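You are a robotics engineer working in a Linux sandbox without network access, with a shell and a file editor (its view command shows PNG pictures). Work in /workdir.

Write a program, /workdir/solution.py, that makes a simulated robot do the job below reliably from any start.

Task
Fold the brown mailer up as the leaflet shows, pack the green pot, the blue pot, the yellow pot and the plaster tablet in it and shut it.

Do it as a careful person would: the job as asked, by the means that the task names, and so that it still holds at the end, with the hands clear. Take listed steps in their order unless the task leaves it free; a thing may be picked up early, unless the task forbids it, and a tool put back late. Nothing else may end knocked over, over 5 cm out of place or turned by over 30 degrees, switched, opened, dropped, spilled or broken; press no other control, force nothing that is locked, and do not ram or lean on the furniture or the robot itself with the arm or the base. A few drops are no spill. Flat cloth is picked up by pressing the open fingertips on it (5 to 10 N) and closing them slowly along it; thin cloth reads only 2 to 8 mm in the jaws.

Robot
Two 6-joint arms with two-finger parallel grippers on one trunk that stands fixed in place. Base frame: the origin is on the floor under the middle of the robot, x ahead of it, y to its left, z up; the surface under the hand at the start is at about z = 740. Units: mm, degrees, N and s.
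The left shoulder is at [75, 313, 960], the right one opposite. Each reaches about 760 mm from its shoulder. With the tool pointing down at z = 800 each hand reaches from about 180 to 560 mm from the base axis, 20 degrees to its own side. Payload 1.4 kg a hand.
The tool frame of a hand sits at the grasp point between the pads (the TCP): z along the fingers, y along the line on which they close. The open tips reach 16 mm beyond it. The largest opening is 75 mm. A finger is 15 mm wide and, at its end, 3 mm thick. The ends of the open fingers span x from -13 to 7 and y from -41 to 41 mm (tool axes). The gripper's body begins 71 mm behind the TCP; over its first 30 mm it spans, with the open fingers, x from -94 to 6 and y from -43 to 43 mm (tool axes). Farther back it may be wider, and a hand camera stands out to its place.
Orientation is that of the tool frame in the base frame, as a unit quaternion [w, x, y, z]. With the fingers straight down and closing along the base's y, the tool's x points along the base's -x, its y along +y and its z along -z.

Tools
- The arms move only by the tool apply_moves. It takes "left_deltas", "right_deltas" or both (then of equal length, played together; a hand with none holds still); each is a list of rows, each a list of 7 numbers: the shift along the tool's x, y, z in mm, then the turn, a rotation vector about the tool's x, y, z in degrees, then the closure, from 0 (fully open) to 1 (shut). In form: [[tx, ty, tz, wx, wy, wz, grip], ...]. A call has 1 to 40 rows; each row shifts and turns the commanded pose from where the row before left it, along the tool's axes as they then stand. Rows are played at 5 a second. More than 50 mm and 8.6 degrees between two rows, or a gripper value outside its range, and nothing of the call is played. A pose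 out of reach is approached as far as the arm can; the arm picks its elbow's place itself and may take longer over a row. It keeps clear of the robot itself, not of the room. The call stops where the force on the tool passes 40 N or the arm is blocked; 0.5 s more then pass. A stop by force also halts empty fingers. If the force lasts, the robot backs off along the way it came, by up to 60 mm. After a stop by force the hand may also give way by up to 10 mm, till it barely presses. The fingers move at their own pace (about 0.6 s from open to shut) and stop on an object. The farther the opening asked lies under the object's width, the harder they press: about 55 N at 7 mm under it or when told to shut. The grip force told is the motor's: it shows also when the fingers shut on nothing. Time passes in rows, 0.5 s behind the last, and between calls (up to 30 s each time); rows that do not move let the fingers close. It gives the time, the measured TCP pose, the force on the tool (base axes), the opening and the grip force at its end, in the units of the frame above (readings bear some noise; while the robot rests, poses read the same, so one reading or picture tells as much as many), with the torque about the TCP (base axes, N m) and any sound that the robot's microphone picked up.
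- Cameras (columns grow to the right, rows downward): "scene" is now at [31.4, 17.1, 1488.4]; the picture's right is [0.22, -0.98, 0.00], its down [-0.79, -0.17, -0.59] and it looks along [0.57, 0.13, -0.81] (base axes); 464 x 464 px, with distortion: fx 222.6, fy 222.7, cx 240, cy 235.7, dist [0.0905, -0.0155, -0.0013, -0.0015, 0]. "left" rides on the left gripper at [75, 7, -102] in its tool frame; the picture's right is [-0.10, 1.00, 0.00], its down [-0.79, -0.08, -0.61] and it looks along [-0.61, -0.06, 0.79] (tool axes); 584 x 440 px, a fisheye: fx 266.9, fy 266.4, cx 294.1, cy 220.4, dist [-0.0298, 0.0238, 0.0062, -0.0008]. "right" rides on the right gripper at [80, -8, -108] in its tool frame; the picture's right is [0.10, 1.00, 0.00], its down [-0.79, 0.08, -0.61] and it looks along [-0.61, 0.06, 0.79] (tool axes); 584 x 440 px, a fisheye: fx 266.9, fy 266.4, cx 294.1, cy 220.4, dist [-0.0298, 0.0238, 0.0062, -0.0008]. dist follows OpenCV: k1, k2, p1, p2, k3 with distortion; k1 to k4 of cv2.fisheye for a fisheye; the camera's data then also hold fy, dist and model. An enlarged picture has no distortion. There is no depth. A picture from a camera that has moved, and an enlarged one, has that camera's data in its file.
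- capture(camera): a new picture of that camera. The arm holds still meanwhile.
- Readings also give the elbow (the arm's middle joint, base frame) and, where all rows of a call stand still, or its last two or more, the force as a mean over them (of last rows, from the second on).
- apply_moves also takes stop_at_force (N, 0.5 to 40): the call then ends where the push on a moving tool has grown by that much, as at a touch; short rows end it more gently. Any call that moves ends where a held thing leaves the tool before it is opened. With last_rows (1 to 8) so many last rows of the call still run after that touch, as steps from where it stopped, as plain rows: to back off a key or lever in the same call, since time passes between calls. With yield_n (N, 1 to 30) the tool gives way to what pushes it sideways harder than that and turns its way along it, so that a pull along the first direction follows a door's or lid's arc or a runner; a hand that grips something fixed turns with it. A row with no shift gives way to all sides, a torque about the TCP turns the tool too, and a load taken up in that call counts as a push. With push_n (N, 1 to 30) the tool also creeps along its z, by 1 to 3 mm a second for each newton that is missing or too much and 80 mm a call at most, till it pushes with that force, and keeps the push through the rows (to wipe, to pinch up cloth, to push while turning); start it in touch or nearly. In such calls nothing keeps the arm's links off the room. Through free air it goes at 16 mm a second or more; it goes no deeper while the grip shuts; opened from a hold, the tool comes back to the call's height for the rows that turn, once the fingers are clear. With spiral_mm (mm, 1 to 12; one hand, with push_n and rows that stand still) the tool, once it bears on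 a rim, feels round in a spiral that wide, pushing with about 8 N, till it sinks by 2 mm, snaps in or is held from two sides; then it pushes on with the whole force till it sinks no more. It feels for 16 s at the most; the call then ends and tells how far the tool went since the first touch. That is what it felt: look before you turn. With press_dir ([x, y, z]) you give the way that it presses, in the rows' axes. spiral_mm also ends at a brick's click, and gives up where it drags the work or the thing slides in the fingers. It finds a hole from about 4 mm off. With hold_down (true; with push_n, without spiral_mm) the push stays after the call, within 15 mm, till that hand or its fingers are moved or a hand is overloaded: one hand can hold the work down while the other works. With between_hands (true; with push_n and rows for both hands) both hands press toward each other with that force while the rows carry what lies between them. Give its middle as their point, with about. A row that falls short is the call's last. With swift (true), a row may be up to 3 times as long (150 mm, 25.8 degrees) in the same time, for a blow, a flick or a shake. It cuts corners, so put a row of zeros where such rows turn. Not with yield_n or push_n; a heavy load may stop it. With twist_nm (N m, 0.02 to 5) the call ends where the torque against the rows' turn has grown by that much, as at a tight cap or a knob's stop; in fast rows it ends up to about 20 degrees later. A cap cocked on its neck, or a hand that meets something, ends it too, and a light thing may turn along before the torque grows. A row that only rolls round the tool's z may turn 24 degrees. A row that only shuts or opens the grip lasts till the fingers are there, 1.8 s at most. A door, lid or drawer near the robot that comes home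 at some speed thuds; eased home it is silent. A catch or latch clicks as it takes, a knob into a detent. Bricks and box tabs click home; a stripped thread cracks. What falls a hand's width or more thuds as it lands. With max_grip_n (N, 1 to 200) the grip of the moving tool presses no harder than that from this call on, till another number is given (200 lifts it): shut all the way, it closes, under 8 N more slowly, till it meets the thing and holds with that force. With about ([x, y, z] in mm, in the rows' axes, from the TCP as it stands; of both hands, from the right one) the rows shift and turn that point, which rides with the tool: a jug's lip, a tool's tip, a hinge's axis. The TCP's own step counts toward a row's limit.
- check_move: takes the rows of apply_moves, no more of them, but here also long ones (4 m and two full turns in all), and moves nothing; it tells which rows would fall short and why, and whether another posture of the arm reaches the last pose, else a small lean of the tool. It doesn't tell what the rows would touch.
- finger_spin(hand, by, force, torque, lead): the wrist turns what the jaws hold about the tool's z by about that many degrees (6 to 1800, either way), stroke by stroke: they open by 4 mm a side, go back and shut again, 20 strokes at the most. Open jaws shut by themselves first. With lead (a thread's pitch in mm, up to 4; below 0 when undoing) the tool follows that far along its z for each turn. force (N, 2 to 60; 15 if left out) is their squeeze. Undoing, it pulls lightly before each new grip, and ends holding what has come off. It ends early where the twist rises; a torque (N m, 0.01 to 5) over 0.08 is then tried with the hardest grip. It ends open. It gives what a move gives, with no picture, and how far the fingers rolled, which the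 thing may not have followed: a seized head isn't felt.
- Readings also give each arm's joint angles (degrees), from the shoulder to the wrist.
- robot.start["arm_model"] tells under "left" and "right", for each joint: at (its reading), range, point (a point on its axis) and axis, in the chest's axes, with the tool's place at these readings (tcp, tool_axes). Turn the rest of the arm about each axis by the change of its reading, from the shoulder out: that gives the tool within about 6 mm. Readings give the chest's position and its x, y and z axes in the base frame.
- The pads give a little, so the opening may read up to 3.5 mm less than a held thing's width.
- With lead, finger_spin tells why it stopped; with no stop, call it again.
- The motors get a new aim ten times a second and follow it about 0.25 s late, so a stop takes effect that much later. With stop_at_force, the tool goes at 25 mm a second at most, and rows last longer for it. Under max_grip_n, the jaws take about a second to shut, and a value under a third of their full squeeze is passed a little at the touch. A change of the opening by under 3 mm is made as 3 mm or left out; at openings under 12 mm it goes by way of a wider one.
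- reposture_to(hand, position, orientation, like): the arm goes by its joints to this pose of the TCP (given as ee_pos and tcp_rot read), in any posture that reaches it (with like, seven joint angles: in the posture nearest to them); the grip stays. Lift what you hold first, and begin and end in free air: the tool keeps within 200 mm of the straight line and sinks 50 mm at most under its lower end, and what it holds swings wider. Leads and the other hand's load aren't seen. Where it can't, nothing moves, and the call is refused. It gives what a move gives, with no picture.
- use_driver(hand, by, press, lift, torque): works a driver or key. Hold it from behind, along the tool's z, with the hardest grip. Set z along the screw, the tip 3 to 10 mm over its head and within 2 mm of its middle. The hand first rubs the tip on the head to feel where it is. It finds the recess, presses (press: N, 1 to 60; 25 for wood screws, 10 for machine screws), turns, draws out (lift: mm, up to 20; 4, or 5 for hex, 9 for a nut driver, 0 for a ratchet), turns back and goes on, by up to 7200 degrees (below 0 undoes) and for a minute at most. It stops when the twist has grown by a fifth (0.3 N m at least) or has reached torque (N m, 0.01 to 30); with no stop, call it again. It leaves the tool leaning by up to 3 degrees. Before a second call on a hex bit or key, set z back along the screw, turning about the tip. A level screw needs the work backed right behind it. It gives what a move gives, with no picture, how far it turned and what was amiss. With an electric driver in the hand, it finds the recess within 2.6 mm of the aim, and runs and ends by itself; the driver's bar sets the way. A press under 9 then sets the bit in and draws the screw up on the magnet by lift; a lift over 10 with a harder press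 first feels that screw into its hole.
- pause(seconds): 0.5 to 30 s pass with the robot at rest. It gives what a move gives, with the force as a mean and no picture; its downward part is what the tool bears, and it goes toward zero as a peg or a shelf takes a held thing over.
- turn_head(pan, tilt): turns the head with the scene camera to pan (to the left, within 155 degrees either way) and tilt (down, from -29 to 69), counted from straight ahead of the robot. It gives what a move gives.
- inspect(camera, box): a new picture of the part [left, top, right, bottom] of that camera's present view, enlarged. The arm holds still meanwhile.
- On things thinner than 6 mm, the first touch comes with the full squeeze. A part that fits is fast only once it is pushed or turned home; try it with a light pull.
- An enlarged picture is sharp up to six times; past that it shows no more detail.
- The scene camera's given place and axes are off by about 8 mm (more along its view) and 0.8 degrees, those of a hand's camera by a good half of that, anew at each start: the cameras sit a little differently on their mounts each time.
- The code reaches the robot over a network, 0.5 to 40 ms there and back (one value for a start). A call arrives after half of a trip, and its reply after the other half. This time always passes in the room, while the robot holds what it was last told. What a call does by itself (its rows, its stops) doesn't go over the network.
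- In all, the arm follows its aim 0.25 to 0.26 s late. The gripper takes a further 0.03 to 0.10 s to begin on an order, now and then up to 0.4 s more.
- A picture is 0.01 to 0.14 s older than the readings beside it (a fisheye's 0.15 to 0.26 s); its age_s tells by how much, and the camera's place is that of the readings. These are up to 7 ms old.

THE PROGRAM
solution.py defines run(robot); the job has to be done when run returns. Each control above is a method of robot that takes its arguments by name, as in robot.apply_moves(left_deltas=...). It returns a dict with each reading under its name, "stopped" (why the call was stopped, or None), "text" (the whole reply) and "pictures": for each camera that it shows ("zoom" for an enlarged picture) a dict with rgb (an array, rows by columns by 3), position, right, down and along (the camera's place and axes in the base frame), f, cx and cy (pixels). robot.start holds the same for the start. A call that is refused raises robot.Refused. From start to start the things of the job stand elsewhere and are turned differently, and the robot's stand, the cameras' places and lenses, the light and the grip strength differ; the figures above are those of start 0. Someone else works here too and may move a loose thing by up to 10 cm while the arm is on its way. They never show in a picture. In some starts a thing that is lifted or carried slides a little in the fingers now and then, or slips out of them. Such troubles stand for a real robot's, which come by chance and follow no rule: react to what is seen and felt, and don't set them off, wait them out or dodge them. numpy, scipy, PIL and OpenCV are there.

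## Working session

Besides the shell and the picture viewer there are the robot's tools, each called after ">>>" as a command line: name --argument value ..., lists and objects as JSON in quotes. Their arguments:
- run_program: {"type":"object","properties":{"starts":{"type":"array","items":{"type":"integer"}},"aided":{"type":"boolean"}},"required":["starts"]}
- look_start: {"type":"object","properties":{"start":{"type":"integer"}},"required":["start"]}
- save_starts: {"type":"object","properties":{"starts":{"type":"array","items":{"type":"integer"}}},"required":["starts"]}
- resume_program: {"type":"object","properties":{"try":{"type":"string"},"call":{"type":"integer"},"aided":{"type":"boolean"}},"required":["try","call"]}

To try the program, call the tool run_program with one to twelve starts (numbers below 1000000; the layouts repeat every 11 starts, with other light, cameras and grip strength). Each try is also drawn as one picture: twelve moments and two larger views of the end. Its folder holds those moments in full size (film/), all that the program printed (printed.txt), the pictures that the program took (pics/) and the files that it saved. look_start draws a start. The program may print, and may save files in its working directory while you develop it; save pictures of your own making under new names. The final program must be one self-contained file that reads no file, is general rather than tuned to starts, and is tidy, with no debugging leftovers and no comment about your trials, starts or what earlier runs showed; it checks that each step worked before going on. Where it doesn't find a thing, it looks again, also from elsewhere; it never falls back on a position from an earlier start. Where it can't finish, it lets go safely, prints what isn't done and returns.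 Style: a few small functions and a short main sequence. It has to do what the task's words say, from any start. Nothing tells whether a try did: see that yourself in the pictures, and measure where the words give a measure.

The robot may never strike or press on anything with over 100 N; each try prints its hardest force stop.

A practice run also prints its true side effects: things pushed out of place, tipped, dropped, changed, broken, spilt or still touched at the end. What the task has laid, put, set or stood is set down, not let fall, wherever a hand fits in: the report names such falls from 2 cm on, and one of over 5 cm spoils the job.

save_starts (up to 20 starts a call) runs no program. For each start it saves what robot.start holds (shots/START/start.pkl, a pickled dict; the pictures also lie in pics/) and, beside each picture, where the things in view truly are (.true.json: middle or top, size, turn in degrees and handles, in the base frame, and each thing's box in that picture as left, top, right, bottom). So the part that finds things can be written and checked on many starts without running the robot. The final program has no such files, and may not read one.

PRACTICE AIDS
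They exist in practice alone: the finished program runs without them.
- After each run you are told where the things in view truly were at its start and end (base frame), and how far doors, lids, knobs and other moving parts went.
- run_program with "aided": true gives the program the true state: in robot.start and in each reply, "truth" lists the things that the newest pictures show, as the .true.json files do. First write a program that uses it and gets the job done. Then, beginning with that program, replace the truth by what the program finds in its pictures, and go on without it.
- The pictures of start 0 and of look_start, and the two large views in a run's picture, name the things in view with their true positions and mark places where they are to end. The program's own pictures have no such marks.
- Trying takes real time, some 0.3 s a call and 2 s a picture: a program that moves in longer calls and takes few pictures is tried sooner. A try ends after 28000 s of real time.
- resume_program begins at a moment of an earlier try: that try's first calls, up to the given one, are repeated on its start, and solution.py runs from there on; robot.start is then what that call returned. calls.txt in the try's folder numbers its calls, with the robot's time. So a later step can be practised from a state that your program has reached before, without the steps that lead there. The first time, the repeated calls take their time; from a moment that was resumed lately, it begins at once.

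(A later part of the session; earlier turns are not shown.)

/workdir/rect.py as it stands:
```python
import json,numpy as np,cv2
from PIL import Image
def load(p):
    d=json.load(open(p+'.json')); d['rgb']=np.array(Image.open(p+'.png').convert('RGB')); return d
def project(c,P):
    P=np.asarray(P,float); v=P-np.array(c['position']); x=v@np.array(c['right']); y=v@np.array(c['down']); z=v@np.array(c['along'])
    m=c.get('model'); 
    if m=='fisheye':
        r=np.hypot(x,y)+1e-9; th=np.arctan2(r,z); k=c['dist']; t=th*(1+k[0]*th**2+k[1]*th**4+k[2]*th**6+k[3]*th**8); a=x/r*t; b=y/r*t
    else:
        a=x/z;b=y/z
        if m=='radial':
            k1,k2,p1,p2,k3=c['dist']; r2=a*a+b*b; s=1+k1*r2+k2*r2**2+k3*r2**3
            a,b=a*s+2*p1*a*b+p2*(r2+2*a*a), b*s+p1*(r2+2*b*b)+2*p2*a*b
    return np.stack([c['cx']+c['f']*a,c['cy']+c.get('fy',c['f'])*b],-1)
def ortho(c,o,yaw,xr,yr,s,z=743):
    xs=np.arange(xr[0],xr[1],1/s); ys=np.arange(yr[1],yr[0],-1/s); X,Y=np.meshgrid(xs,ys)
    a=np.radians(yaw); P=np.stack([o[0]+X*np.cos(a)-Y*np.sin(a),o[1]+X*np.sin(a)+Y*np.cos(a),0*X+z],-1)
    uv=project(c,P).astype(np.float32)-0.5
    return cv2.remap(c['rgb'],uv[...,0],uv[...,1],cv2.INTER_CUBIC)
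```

```bash
cd /workdir; ls; cat solution.py; cat s2.py
```

```text
__pycache__
all_scene.png
clear.py
dev.py
dry.py
exp_front.py
guard.pkl
kin.py
last_backup.pkl
last_caught.pkl
last_clickL.pkl
last_clickR.pkl
last_earsL.pkl
last_earsR.pkl
last_earsR2.pkl
last_half.pkl
last_leftup.pkl
last_over.pkl
last_packed.pkl
last_pinchB.pkl
last_pinched.pkl
last_preR.pkl
last_rails.pkl
last_rightup.pkl
last_rollL.pkl
last_rollR.pkl
last_rolled.pkl
last_rolled2.pkl
last_rolledL.pkl
last_seatedR.pkl
last_top.pkl
last_touch.pkl
last_up.pkl
last_walls.pkl
last_wingR.pkl
last_wings.pkl
lib.py
log.pkl
m.png
m2.png
model.py
mont.py
old_state_walls.pkl
pics
rect.py
runs
s2.py
shots
showlog.py
solution.py
start0
state_backup.pkl
state_caught.pkl
state_clickL.pkl
state_clickR.pkl
state_earsL.pkl
state_earsR.pkl
state_earsR2.pkl
state_flat.pkl
state_half.pkl
state_leftup.pkl
state_over.pkl
state_packed.pkl
state_pinchB.pkl
state_pinched.pkl
state_preR.pkl
state_rails.pkl
state_rightup.pkl
state_rollL.pkl
state_rollR.pkl
state_rolled.pkl
state_rolled2.pkl
state_rolledL.pkl
state_seatedR.pkl
state_top.pkl
state_touch.pkl
state_up.pkl
state_walls.pkl
state_wingR.pkl
state_wings.pkl
steps.py
stiff.pkl
t1.py
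t2.py
t3.py
t4.py
import sys,os; sys.path.insert(0,'/workdir')
from s2 import *
import dev
def run(robot):
    b=Dev(robot); restore(b,'packed'); grab(b,L,70,40); carry(b,410,0,-90); wing2(b,R); home(b,R); letgo(b,L,86); dump(b,'wingR')
    look(b,'scene'); grab(b,R,70,40); carry(b,410,0,-90); wing2(b,L); dump(b,'wings'); flap(b,L); dump(b,'flap')
from dev import *
from model import at
from steps import tilt,look,mir,names,held,sidetool,thing
import dev
def need(c):
    if not(c or dev.DRY): raise Halt
def other(h): return L if h==R else R
def say(b,h,m=''): print(m,b.sb(h,*names(h)).replace('-99','.'),b.last[h+'_grip_width'])
from steps import pitch
def note(b,h):
    "remember where the holder has the front wall"
    t=b.tip(h); b.hold=(h,t[0],t[2]-1.5,t[1]-wallpt(0,0,85,t[2]-1.5)[1]); b.Mh=b.M; print('hold',np.array(b.hold[1:]))
def hold(b,beta,theta,N=10):
    h,U,r,dv=b.hold; T=b.M.R.T@b.Mh.R
    return (b.M.inv(b.Mh(*(wallpt(U,beta,theta,r)+[0,dv,0]))),T@walltool(h,theta,getattr(b,'lean',30)),1,np.array([0,0,-N]))
def ears(b,h):
    s=SG[h]; n='R' if s>0 else 'L'; b.side[h]=0
    for w in('front','back'):
        sv=-1 if w=='front' else 1; ear=n+w+' ear'; Q=mir(h,rv([0,0,10*(sv<0)])@tool(sph(33,180),spin(180))); c=50 if sv<0 else 53
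        def tip(a,r=32,off=3,F=0,z=20):
            d,t=np.array(spin(a)),np.array(spin(a+90)); m=np.array([s,-sv,1])
            return np.array([s*99.7,sv*c,z])+m*(r*d-off*t),Q,1,m*F*t
        p0=tip(-45,40)[0]; far=p0+[s*45,0,10]
        b.G(h,far+[0,0,50],Q,1); look(b,h); b.W(h,[(far+[0,0,25],),(far,),(p0,)],step=20); print('start',b.tip(h)-p0)
        b.W(h,[tip(-20,36)]+[tip(a,F=1.5) for a in range(0,91,15)],step=10); b.see(h); say(b,h,'half')
        b.W(h,[tip(a,r,F=1.5) for a,r in((110,31),(130,29),(150,27))]+[tip(165,26,0,2)],step=10); b.see(h)
        b.last=b.r.pause(seconds=3); b.show(h); say(b,h,ear)
        b.W(h,[tip(a,30,8) for a in(115,90,60)]+[(tip(50,30,10)[0]+[s*35,0,25],)],step=20); b.see(h); say(b,h,'rest'); need(b.A.get(ear,0)>80)
def letgo(b,h,theta=65):
    "the holder opens and lifts off the front wall"
    s=SG[h]; b.W(h,[hold(b,0,theta,0)]); p,Q=b.tip(h),b.want[h][1]; up=-Q[:,2]
    b.W(h,[(p,Q,1),(p,Q,.6),(p,Q,.6),(p+60*up,Q,.6),(p+90*up+[s*90,0,30],Q,.6)],step=20)
def pinch(b,h,U=55,t=55,lean=15):
    s=SG[h]; b.side[h]=0; b.lean=lean; Q=walltool(h,t,lean); p=lambda r:wallpt(s*U,0,t,r)
    b.G(h,p(100)+[0,0,40],Q,.45); look(b,h); b.W(h,[(p(90),),(p(60),),(p(20),)],step=15); b.W(h,[(p(20),None,g) for g in(.65,.8,.9,1,1)]); say(b,h,'pinched')
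    b.W(h,[(wallpt(s*U,0,t,20),walltool(h,t,lean),1,(0,0,-8)) for t in(60,72,85)]); look(b,'scene'); note(b,h)
def under(b,h):
    "the holder pitches the box so that the other hand gets under the side flap, and lifts it"
    o=other(h); RT,pt=sidetool(b,h); b.side[h]=np.sign(RT(45)[2,1])
    b.G(h,*pt(270,60,45,0)[:3]); b.W(o,[hold(b,t,88,0) for t in(10,20,30)]); look(b,h); say(b,h,'pitched')
    b.W(h,[pt(228,12,45,0),pt(196,10,45,0),pt(190,28,45,0)],step=10); say(b,h,'under')
    b.W(o,[hold(b,15,82,0),hold(b,5,75,0),hold(b,0,75,10)]); look(b,h); say(b,h,'laid')
    b.W(h,[pt(u,z,45,0) for u,z in((178,48),(160,68),(135,82),(110,86),(95,84))],step=10); b.last=b.r.pause(seconds=2); b.show(h); say(b,h,'up')
    b.W(h,[pt(u,z,45,0) for u,z in((125,82),(160,66),(195,45),(240,50))],step=15); b.see(h); say(b,h,'rest')
def rails(b,h,N=12,lam=40,u=76):
    s=SG[h]; o=other(h); b.side[h]=0; Q=mir(h,rv([0,0,4])@tool(sph(lam,180),spin(180)))
    pt=lambda z,w,F=0:((s*u,2,z),Q,1-w/75,(0,.3*F,-F))
    b.W(o,[hold(b,0,80)]); b.G(h,*pt(100,44)[:3]); look(b,h); b.W(h,[pt(85,44),pt(70,44),pt(58,44)],step=15)
    b.W(h,[pt(50,44),pt(46,44,4)],step=5)
    b.W2({h:[pt(43,36,6),pt(40,28,8),pt(37,20,N),pt(36,14,N)],o:[hold(b,0,t,5) for t in(85,90,94,94)]},step=6); say(b,h,'closed')
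    b.W(h,[((s*u,1,36),Q,1-14/75,(0,0,-N))]); letgo(b,o,92); b.see(h); say(b,h,'alone')
def relax(b,h):
    p,Q,g,_=b.want[h]; b.W(h,[(p,Q,g,(0,0,-6)),(p,Q,1-19/75,(0,0,-6)),(p,Q,1-19/75,(0,0,-6))])
def roll(b,h,V=-12,vl=25,grip=25):
    RT,pt=sidetool(b,h,V,vl); F=lambda m:say(b,h,(m,b.last[h+'_finger_force']))
    b.W(h,[pt(185,42,45,0),pt(170,58,45,15),pt(160,68,45,35),pt(150,74,45,58),pt(130,82,45,58),pt(110,84,45,58),pt(92,80,45,62)],step=10)
    b.W(h,[pt(*p) for p in((78,75,45,66),(66,68,45,66),(62,52,32,62),(65,38,20,54))],step=8); look(b,h); F('over')
    b.W(h,[pt(71,25,10,44),pt(77,16,5,34,(0,0,-2)),pt(82,15,5,24,(0,0,-2))],step=8); F('low')
    b.W(h,[pt(94,15,3,0)]*2+[pt(95,15,3,0)]*6,step=8,max_grip_n=grip); F('shut')
    for a in(-6,-15,-20):
        b.W(h,[pt(95,15,a,0,(0,0,-10))]*2,step=8); F(a)
        if 'heard' in b.last: break
    b.W(h,[pt(95,15,0,0)]*2); b.side_hold=b.want[h][:2]
def rise(b,h):
    "open and go straight up"
    p,Q,g,_=b.want[h]; t=b.tip(h); w=min(b.last[h+'_grip_width']+16,75); b.side[h]=0; t=b.tip(h)
    b.W(h,[(t,Q,1-w/75),(t,Q,1-w/75),(t+[0,0,40],),(t+[0,0,80],)],step=20,max_grip_n=200)
def under2(b,h,V=-12,vl=25):
    o=other(h); RT,pt=sidetool(b,h,V,vl); b.side[h]=np.sign(RT(45)[2,1])
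    b.G(h,*pt(260,60,45,0)[:3]); b.W(o,[tilt(b,o,5),tilt(b,o,11)]); look(b,h); say(b,h,'tilted')
    b.W(h,[pt(228,14,45,0),pt(194,12,45,0),pt(190,30,45,0)],step=10); say(b,h,'under')
    b.W(o,[tilt(b,o,4),tilt(b,o,0,10)]); look(b,h); say(b,h,'laid')
def seat(b,h,V=-5,vl=25):
    RT,pt=sidetool(b,h,V,vl); b.side[h]=0
    b.W(h,[pt(99,80,0,0),pt(99,80,0,0),pt(99,65,0,0)],step=15); look(b,h); b.W(h,[pt(98,60,0,0),pt(98,56,0,0)],step=4)
    b.W(h,[pt(98,55,0,0,(0,0,-N)) for N in(6,12,18)],step=8); say(b,h,'pressed')
    b.W(h,[pt(98,55,0,0),pt(98,80,0,0)],step=15)
def peek(b,*P):
    "truth of the parts round a point"
    if dev.DRY: return
    u=np.clip(project(b.r.capture(camera='scene')['pictures']['scene'],b.M(*P)),21,440); b.see('scene',[float(x) for x in(u[0]-20,u[1]-20,u[0]+20,u[1]+20)])
def pack(b,h,name,P,u,yaw=None,lean=15):
    M=b.M; b.setM(BASE); b.side[h]=0; A=radial(h,P,lean)
    if yaw is not None:
        d=np.array(P[:2])-[60,-300*SG[h]]; az=np.degrees(np.arctan2(d[1],d[0])); A=rv([0,0,(yaw+90-az+90)%180-90])@A
    off=A[:,2]*[1,1,0]*12+A[:,0]*[1,1,0]*3
    p=np.array([*P,0.])+off
    b.G(h,p+[0,0,200],A,0.05); b.W(h,[(p+[0,0,30],)],step=40); b.W(h,[(p+[0,0,7],)],step=10)
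    b.W(h,[(p+[0,0,7],None,1)],max_grip_n=20); w=b.last[h+'_grip_width']; b.W(h,[(p+[0,0,200],)],step=40)
    b.setM(M); Q=walltool(h,90,lean); q=np.array([u,0,0.])+Q@(A.T@off)
    b.G(h,q+[0,-40,200],Q); b.W(h,[(q+[0,-15,100],)],step=40); look(b,h); b.W(h,[(q+[0,0,70],),(q+[0,0,22],)],step=20); b.W(h,[(q+[0,0,10],)],step=5)
    b.W(h,[(q+[0,0,10],None,1-(w+10)/75)]*2,max_grip_n=200); b.W(h,[(q+[0,0,60],),(q+[0,-15,100],),(q+[0,-40,200],)],step=40); b.see(h)
    print('packed',name,w,[(np.round(b.M.inv(np.array(t['centre']))),t['tilt']) for t in b.last['truth'] if t['name']==name],b.box())
def home(b,h):
    M=b.M; b.setM(BASE); P=(330,-330*SG[h],200); b.G(h,P,radial(h,P,0)); b.setM(M)
def lidsay(b,m=''):
    if dev.DRY: return
    peek(b,0,40,130); b.see('scene',[150,170,370,350]); print(m,{k:round(b.A.get(k,-99)) for k in('Rlid wing','Llid wing','lid','tuck flap','back','front')},b.box())
def grab(b,h,U=55,lean=25):
    "pinch the front wall of the made-up tray"
    s=SG[h]; b.side[h]=0; b.lean=lean; Q=walltool(h,86,lean); p=lambda r:wallpt(s*U,0,86,r)
    b.G(h,p(100)+[s*30,-30,60],Q,.7); look(b,h); b.W(h,[(p(90),),(p(60),),(p(24),)],step=20); b.W(h,[(p(24),None,1),(p(24),None,1,(0,0,-8))]); note(b,h)
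def wing(b,h,top=155,z=96,dwell=3):
    s=SG[h]; b.side[h]=0
    def tip(a,r=30,off=3,F=0):
        d,t=np.array(spin(-a)),np.array(spin(-a-90)); m=np.array([s,1,1]); c=np.array([91.7,np.interp(a,(-15,10,50,100,150),(55,30,32,48,60)),z])
        Q=mir(h,rv([float(np.interp(a,(30,150),(0,32))),0,0])@tool(sph(48,180),spin(0)))
        return m*(c+r*d-off*t),Q,1,m*F*t
    p0,Q=tip(-35,33)[:2]
    b.G(h,p0+[s*70,0,60],Q,1); look(b,h); b.W(h,[(p0+[s*45,0,5],),(p0,)],step=20)
    b.W(h,[tip(-15,30)]+[tip(a,F=3) for a in(0,15,30)],step=10); lidsay(b,b.tip(h))
    b.W(h,[tip(a,F=3) for a in(45,60,75,90)],step=10); lidsay(b,b.tip(h))
    b.W(h,[tip(a,F=3) for a in(110,130,top-10)]+[tip(top,28,1,3)],step=10)
    b.last=b.r.pause(seconds=dwell); b.show(h); lidsay(b,b.tip(h))
    b.W(h,[tip(a,30,8) for a in(115,90,70)]+[(tip(70,30,10)[0]+[s*50,0,30],)],step=20); lidsay(b,'rest')
def carry(b,x,y,yaw,theta=86):
    "the holder slides the box to a new place"
    h=b.hold[0]; b.setM(b.Mh); M0=b.Mh; y0=logr(M0.R)[2]; way=[]; n=int(max(np.hypot(x-M0.o[0],y-M0.o[1])/15,abs(yaw-y0)/6))+1
    for t in np.linspace(0,1,n+1):
        b.Mh=Frame(M0.o[0]+(x-M0.o[0])*t,M0.o[1]+(y-M0.o[1])*t,y0+(yaw-y0)*t); way.append(hold(b,0,theta,2))
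    b.W(h,way+[hold(b,0,theta,8)],step=15); b.setM(b.Mh)
def wing2(b,h,top=158,lean=25,dwell=3):
    s=SG[h]; b.side[h]=0; m=np.array([s,1,1])
    Q=lambda a:mir(h,rv([0,0,-a])@tool(sph(lean,180),spin(180)))
    pt=lambda a,up=0,g=1:(m*(np.array([91.7,51,110])+20*np.array(spin(-a)))-up*Q(a)[:,2],Q(a),g)
    b.G(h,*pt(0,90,.55)); look(b,h); b.W(h,[pt(0,45,.55),pt(0,0,.55)],step=20); b.W(h,[pt(0,0),pt(0,0)]); print(b.last[h+'_grip_width'])
    b.W(h,[pt(a) for a in np.linspace(0,top,12)],astep=8); b.last=b.r.pause(seconds=dwell); b.show(h); lidsay(b,b.tip(h))
    b.W(h,[pt(a) for a in np.linspace(top,92,6)]+[pt(92,0,.75),pt(92,0,.75),pt(92,50,.75),pt(92,100,.75)],step=25,astep=8); lidsay(b,'rest')
def flap(b,h,top=90,lean=35,U=45,dwell=3,back=12):
    s=SG[h]; b.side[h]=0
    def pt(a,up=0,g=1,N=0):
        Q=walltool(h,90-a,lean); return np.array([s*U,51+back*a/top,147])+8*e(90-a)-up*Q[:,2],Q,g,(0,0,-N)
    b.G(h,*pt(0,110,.55)[:3]); look(b,h); b.W(h,[pt(0,55,.55),pt(0,0,.55)],step=20); b.W(h,[pt(0,0),pt(0,0)]); print(b.last[h+'_grip_width'])
    b.W(h,[pt(a,N=3) for a in np.linspace(0,top,8)],astep=8); b.last=b.r.pause(seconds=dwell); b.show(h); lidsay(b,b.tip(h))
    b.W(h,[pt(a) for a in np.linspace(top,55,4)]+[pt(55,0,.75),pt(55,0,.75),pt(55,50,.75),pt(55,90,.75)],step=25,astep=8); lidsay(b,'rest')
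```

```bash
cd /workdir; cat lib.py dev.py
```

```text
import numpy as np, time, pickle, os
from scipy.spatial.transform import Rotation as Ro
np.set_printoptions(precision=1,suppress=True,linewidth=200)
def quat(q): return Ro.from_quat([q[1],q[2],q[3],q[0]]).as_matrix()
def rv(v): return Ro.from_rotvec(np.radians(v)).as_matrix()
def logr(R): return np.degrees(Ro.from_matrix(R).as_rotvec())
DOWN=np.diag([-1.,1,-1])
class Halt(Exception): pass
class Bot:
    def __init__(s,robot):
        s.r=robot; s.last=robot.start
        s.p={h:np.array(s.last[h+'_ee_pos'],float) for h in ('left','right')}
        s.R={h:quat(s.last[h+'_tcp_rot']) for h in s.p}
        s.g={h:0. for h in s.p}
        from kin import Kin
        st=pickle.load(open('/workdir/shots/0/start.pkl','rb')); s.k={h:Kin(st,h) for h in s.p}
    def q(s,h): return np.array(s.last[h+'_joint angles'])[[0,1,3,4,5,6]]
    def goj(s,h,p,R,g=None,**kw):
        g=s.g[h] if g is None else g; k=s.k[h]
        q0=k.ik(s.p[h],s.R[h],s.q(h))[0]; q1,e,m=k.ik(np.array(p,float),R,q0)
        assert e<1 and m>0,(q1,e,m)
        n=int(np.abs(q1-q0).max()/5)+1
        way=[(*k.fk(q0+(q1-q0)*i/n)[:2],g) for i in range(1,n)]+[(np.array(p,float),R,g)]
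        return s.path(h,way,astep=8.5,**kw)
    def path(s,h,way,step=40,astep=7,**kw):
        rows,s.p[h],s.R[h]=s.rows(h,way,step,astep); s.g[h]=way[-1][2]
        for i in range(0,len(rows),40):
            s.last=s.r.apply_moves(**{h+'_deltas':[[float(x) for x in r] for r in rows[i:i+40]]},**kw)
            if s.last['stopped'] and 'stop_at_force' not in kw: print(s.last['text'][:1200]); s.r.capture(camera='scene'); s.r.capture(camera=h); raise Halt
        s.show(h)
        return s.last
    def pos(s,h): return np.array(s.last[h+'_ee_pos'])
    def rot(s,h): return quat(s.last[h+'_tcp_rot'])
    def rows(s,h,way,step=40,astep=7):
        p,R=s.p[h],s.R[h]; out=[]
        for q,Q,g in way:
            n=int(max(1,np.ceil(np.linalg.norm(q-p)/step),np.ceil(np.linalg.norm(logr(R.T@Q))/astep)))
            w=logr(R.T@Q)/n; d=(q-p)/n
            for i in range(n):
                out.append([*(R.T@d),*w,g]); R=R@rv(w)
            p=q
        return out,p,R
    def go(s,h,p=None,R=None,g=None,step=40,**kw):
        p=s.p[h] if p is None else np.array(p,float); R=s.R[h] if R is None else R; g=s.g[h] if g is None else g
        rows,s.p[h],s.R[h]=s.rows(h,[(p,R,g)],step); s.g[h]=g
        for i in range(0,len(rows),40):
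            s.last=s.r.apply_moves(**{h+'_deltas':[[float(x) for x in r] for r in rows[i:i+40]]},**kw)
        s.show(h)
        return s.last
    def show(s,h):
        l=s.last
        print(h,'t',l['clock'],'cmd',s.p[h],'err',s.pos(h)-s.p[h],logr(s.rot(h)@s.R[h].T),'F',np.array(l[h+'_ft_force']),'w',l[h+'_grip_width'],'q',l[h+'_joint angles'],l['stopped'] or '')
def unit(v): v=np.array(v,float); return v/np.linalg.norm(v)
def tool(z,x):
    z=unit(z); x=np.array(x,float); x=unit(x-z*(x@z)); return np.array([x,np.cross(z,x),z]).T
from rect import project
def zoom(b,cam,P,half,robot=None):
    c=b.r.capture(camera=cam)['pictures'][cam]
    u=np.clip(project(c,P),half,np.array(c['rgb'].shape[1::-1])-half); r=b.r.inspect(camera=cam,box=[float(u[0]-half),float(u[1]-half*c['rgb'].shape[0]/c['rgb'].shape[1]),float(u[0]+half),float(u[1]+half*c['rgb'].shape[0]/c['rgb'].shape[1])]); return r
def angles(r):
    return {t['name'][13:].replace('left ','L').replace('right ','R').replace(' wall',''):t['now'] for t in r.get('truth',[]) if 'now' in t and t['name'].startswith('brown')}
class Frame:
    def __init__(s,x,y,yaw): s.o=np.array([x,y,740.]); s.R=rv([0,0,yaw])
    def __call__(s,*p): return s.o+s.R@np.array(p,float).ravel()
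    def tool(s,z,x): return s.R@tool(z,x)
    def inv(s,p): return s.R.T@(p-s.o)
def truthframe(r):
    t=[t for t in r['truth'] if t['name']=='brown mailer'][0]; return Frame(*t['centre'][:2],t['yaw'])
from lib import *
import atexit
def sph(lean,az):
    "direction `lean` degrees off straight down, toward azimuth az in the mailer frame (0=+u, 90=+v)"
    l,a=np.radians([lean,az]); return np.array([np.sin(l)*np.cos(a),np.sin(l)*np.sin(a),-np.cos(l)])
KP=np.array([80,80,80,10,10,10.]); FRIC=np.array([.25,.8,.65,.6,.5,.3])
class Dev(Bot):
    def __init__(s,robot):
        super().__init__(robot); s.M=truthframe(robot.start) if any(t['name']=='brown mailer' for t in robot.start.get('truth',[])) else None
        s.log=[]; s.want={}; s.qd={}; s.dirn={h:np.zeros(6) for h in s.p}; s.side={'left':0,'right':0}; s.A={}
        for h in s.p: s.g[h]=float(np.clip(1-s.last[h+'_grip_width']/75,0,1))
    def show(s,h):
        l=s.last; s.log.append((h,s.p[h].copy(),s.R[h].copy(),s.q(h),l[h+'_ft_force'],l[h+'_wrist_torque'])); s.A.update({} if DRY else angles(l))
        for k in l:
            if k[:4] not in('left','righ','ches','head','trut','pict','cloc','text','stop'): print('KEY',k,l[k])
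        if l['stopped']: print('STOP',l['stopped'][:150])
        for k in l:
            if 'out of reach' in k: print('SHORT',k[:5],l[k][:120]); s.p[h]=s.pos(h); s.R[h]=s.rot(h); s.short=True
    def save(s): pickle.dump(s.log,open('log.pkl','wb'))
    def off(s,h,g=None): 
        g=s.g[h] if g is None else g
        return np.array([1,s.side[h]*37.5*(1-g),16])
    def tip(s,h): return s.M.inv(s.pos(h)+s.rot(h)@s.off(h))
    def pose(s,h,p,R,g):
        R=s.M.R@R; return s.M(*p)-R@s.off(h,g),R,g
    def J(s,h,p,R,g=None,**k):
        g=s.g[h] if g is None else g; return s.goj(h,*s.pose(h,p,R,g),**k)
    def T(s,h,p,R=None,g=None,step=15,**k):
        g=s.g[h] if g is None else g; R=s.M.R.T@s.R[h] if R is None else R
        return s.path(h,[s.pose(h,p,R,g)],step=step,**k)
    def P(s,h,way,step=15,**k): return s.path(h,[s.pose(h,p,R,s.g[h] if g is None else g) for p,R,g in way],step=step,**k)
    def aim(s,h,p,R,g,F,q,fr=1):
        k=s.k[h]; P,Q,g=s.pose(h,p,R,g); q1,e,m=k.ik(P,Q,q); assert e<1 and m>0,(h,p,q1,e,m)
        d=q1-q; s.dirn[h]=np.where(np.abs(d)>.15,np.sign(d),s.dirn[h])
        F=s.M.R@np.array(F,float); J=k.jac(q1); J[:3]/=1000
        dq=np.degrees(J.T@np.r_[F,np.cross(Q@s.off(h,g)/1000,F)]/KP)+fr*FRIC*s.dirn[h]
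        return q1,(*k.fk(q1+dq)[:2],g)
    def W(s,h,way,step=15,astep=7,fr=.8,**kw):
        "way: (tip,R,g,F); None keeps the last"
        q=s.qd.get(h); q=s.q(h) if q is None else q; out=[]
        for w in way:
            w=list(w)+[None]*(4-len(w)); o=s.want.get(h)
            p,R,g,F=[a if a is not None else o[i] for i,a in enumerate(w[:3])]+[w[3] if w[3] is not None else (0,0,0)]
            q,c=s.aim(h,p,R,g,F,q,fr); out.append(c); s.want[h]=(np.array(p,float),R,g,F)
        s.qd[h]=q; return s.path(h,out,step=step,astep=astep,**kw)
    def G(s,h,p,R,g=None,**k):
        g=s.g[h] if g is None else g; r=s.J(h,p,R,g,**k); s.want[h]=(np.array(p,float),R,g,(0,0,0)); s.qd[h]=s.k[h].ik(s.p[h],s.R[h],s.q(h))[0]; return r
    def see(s,cam='scene',box=None):
        r=s.r.inspect(camera=cam,box=box) if box else s.r.capture(camera=cam); s.A.update({} if DRY else angles(r)); s.last=r if 'left_ee_pos' in r else dict(s.last,truth=r.get('truth',[])); return r
    def sync(s,r=None):
        try: s.M=truthframe(r or s.last)
        except IndexError: print('no truth frame')
    def box(s):
        t=[t for t in s.last.get('truth',[]) if t['name']=='brown mailer']
        return f" box{np.round(s.M.inv(np.array(t[0]['centre']))).astype(int)} yaw{t[0]['yaw']} tilt{t[0].get('tilt')}" if t else ''
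    def sb(s,h,*names): return f"tip{np.round(s.tip(h)).astype(int)} {[round(s.A.get(n,-99)) for n in names]}"+s.box()
    def st(s,h,*names):
        try: m=truthframe(s.last); d=s.M.inv(m.o); d[2]=logr(s.M.R.T@m.R)[2]
        except IndexError: d=None
        return f"tip{np.round(s.tip(h)).astype(int)} {[round(s.A.get(n,-99)) for n in names]}"+(f" moved{d}" if d is not None and np.abs(d).max()>1.5 else '')
def spin(a): return [np.cos(np.radians(a)),np.sin(np.radians(a)),0]
L,R='left','right'
SG={L:-1,R:1}
BASE=Frame(0,0,0)
def radial(h,P,lean=None,roll=0,lo=0):
    "base-frame tool leaning away from the shoulder; roll 0 = camera toward the shoulder"
    d=np.array(P[:2])-[60,-300*SG[h]]; az=np.degrees(np.arctan2(d[1],d[0]))
    if lean is None: lean=float(np.clip((np.hypot(*d)-455)/4.4,lo,45))
    return tool(sph(lean,az),spin(az+180))@rv([0,0,roll])
def thing(r,name): return [t for t in r['truth'] if t['name']==name][0]
def W2(s,ways,fr=.8,step=25,**kw):
    "both hands together"
    D={h+'_deltas':[] for h in ways}
    for seg in zip(*ways.values()):
        C={}
        for h,(p,Q,g,F) in zip(ways,seg): s.qd[h],C[h]=s.aim(h,p,Q,g,F,s.qd[h],fr); s.want[h]=(np.array(p,float),Q,g,F)
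        n=max(len(s.rows(h,[C[h]],step,7)[0]) for h in ways)
        for h,(p,Q,g) in C.items():
            w=logr(s.R[h].T@Q)/n; d=(p-s.p[h])/n
            for i in range(n): D[h+'_deltas'].append([float(x) for x in(*(s.R[h].T@d),*w,g)]); s.R[h]=s.R[h]@rv(w)
            s.p[h]=p; s.g[h]=g
    for i in range(0,len(D['left_deltas']),40): s.last=s.r.apply_moves(**{k:v[i:i+40] for k,v in D.items()},**kw)
    s.show(L); return s.last
Dev.W2=W2
def setM(s,M):
    for h,(p,Q,g,F) in list(s.want.items()):
        T=M.R.T@s.M.R; s.want[h]=(M.inv(s.M(*p)),T@Q,g,T@np.array(F,float))
    s.M=M
Dev.setM=setM
def e(t): t=np.radians(t); return np.array([0,-np.cos(t),np.sin(t)])
def n_(t): return e(t+90)
def wallpt(u,beta,theta,r): return np.array([u,49,1.5])+98.2*e(beta)+r*e(theta)
def walltool(h,theta,lean): return rv([90-theta,0,0])@rv([0,SG[h]*lean,0])@tool([0,0,-1],[SG[h],0,0])
DRY=False
def dump(b,name):
    if DRY: return
    b.last=b.r.pause(seconds=.5); pickle.dump({k:v for k,v in b.last.items() if k!='pictures'},open(f'/workdir/last_{name}.pkl','wb')); print('DUMP',name,b.last['clock'])
    d={k:v for k,v in b.__dict__.items() if k not in('r','last','log','k')}; pickle.dump(d,open(f'/workdir/state_{name}.pkl','wb'))
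def restore(b,name): b.__dict__.update(pickle.load(open(f'/workdir/state_{name}.pkl','rb')))
def resync(s,h):
    if DRY: return
    q=Ro.from_matrix(s.R[h]).as_quat(); t=s.last['clock']
    s.last=s.r.reposture_to(hand=h,position=[float(x) for x in s.p[h]],orientation=[float(x) for x in(q[3],*q[:3])],like=s.last[h+'_joint angles']); s.show(h)
    print('resync',h,s.pos(h)-s.p[h],logr(s.rot(h)@s.R[h].T),round(s.last['clock']-t,1))
Dev.resync=resync
```

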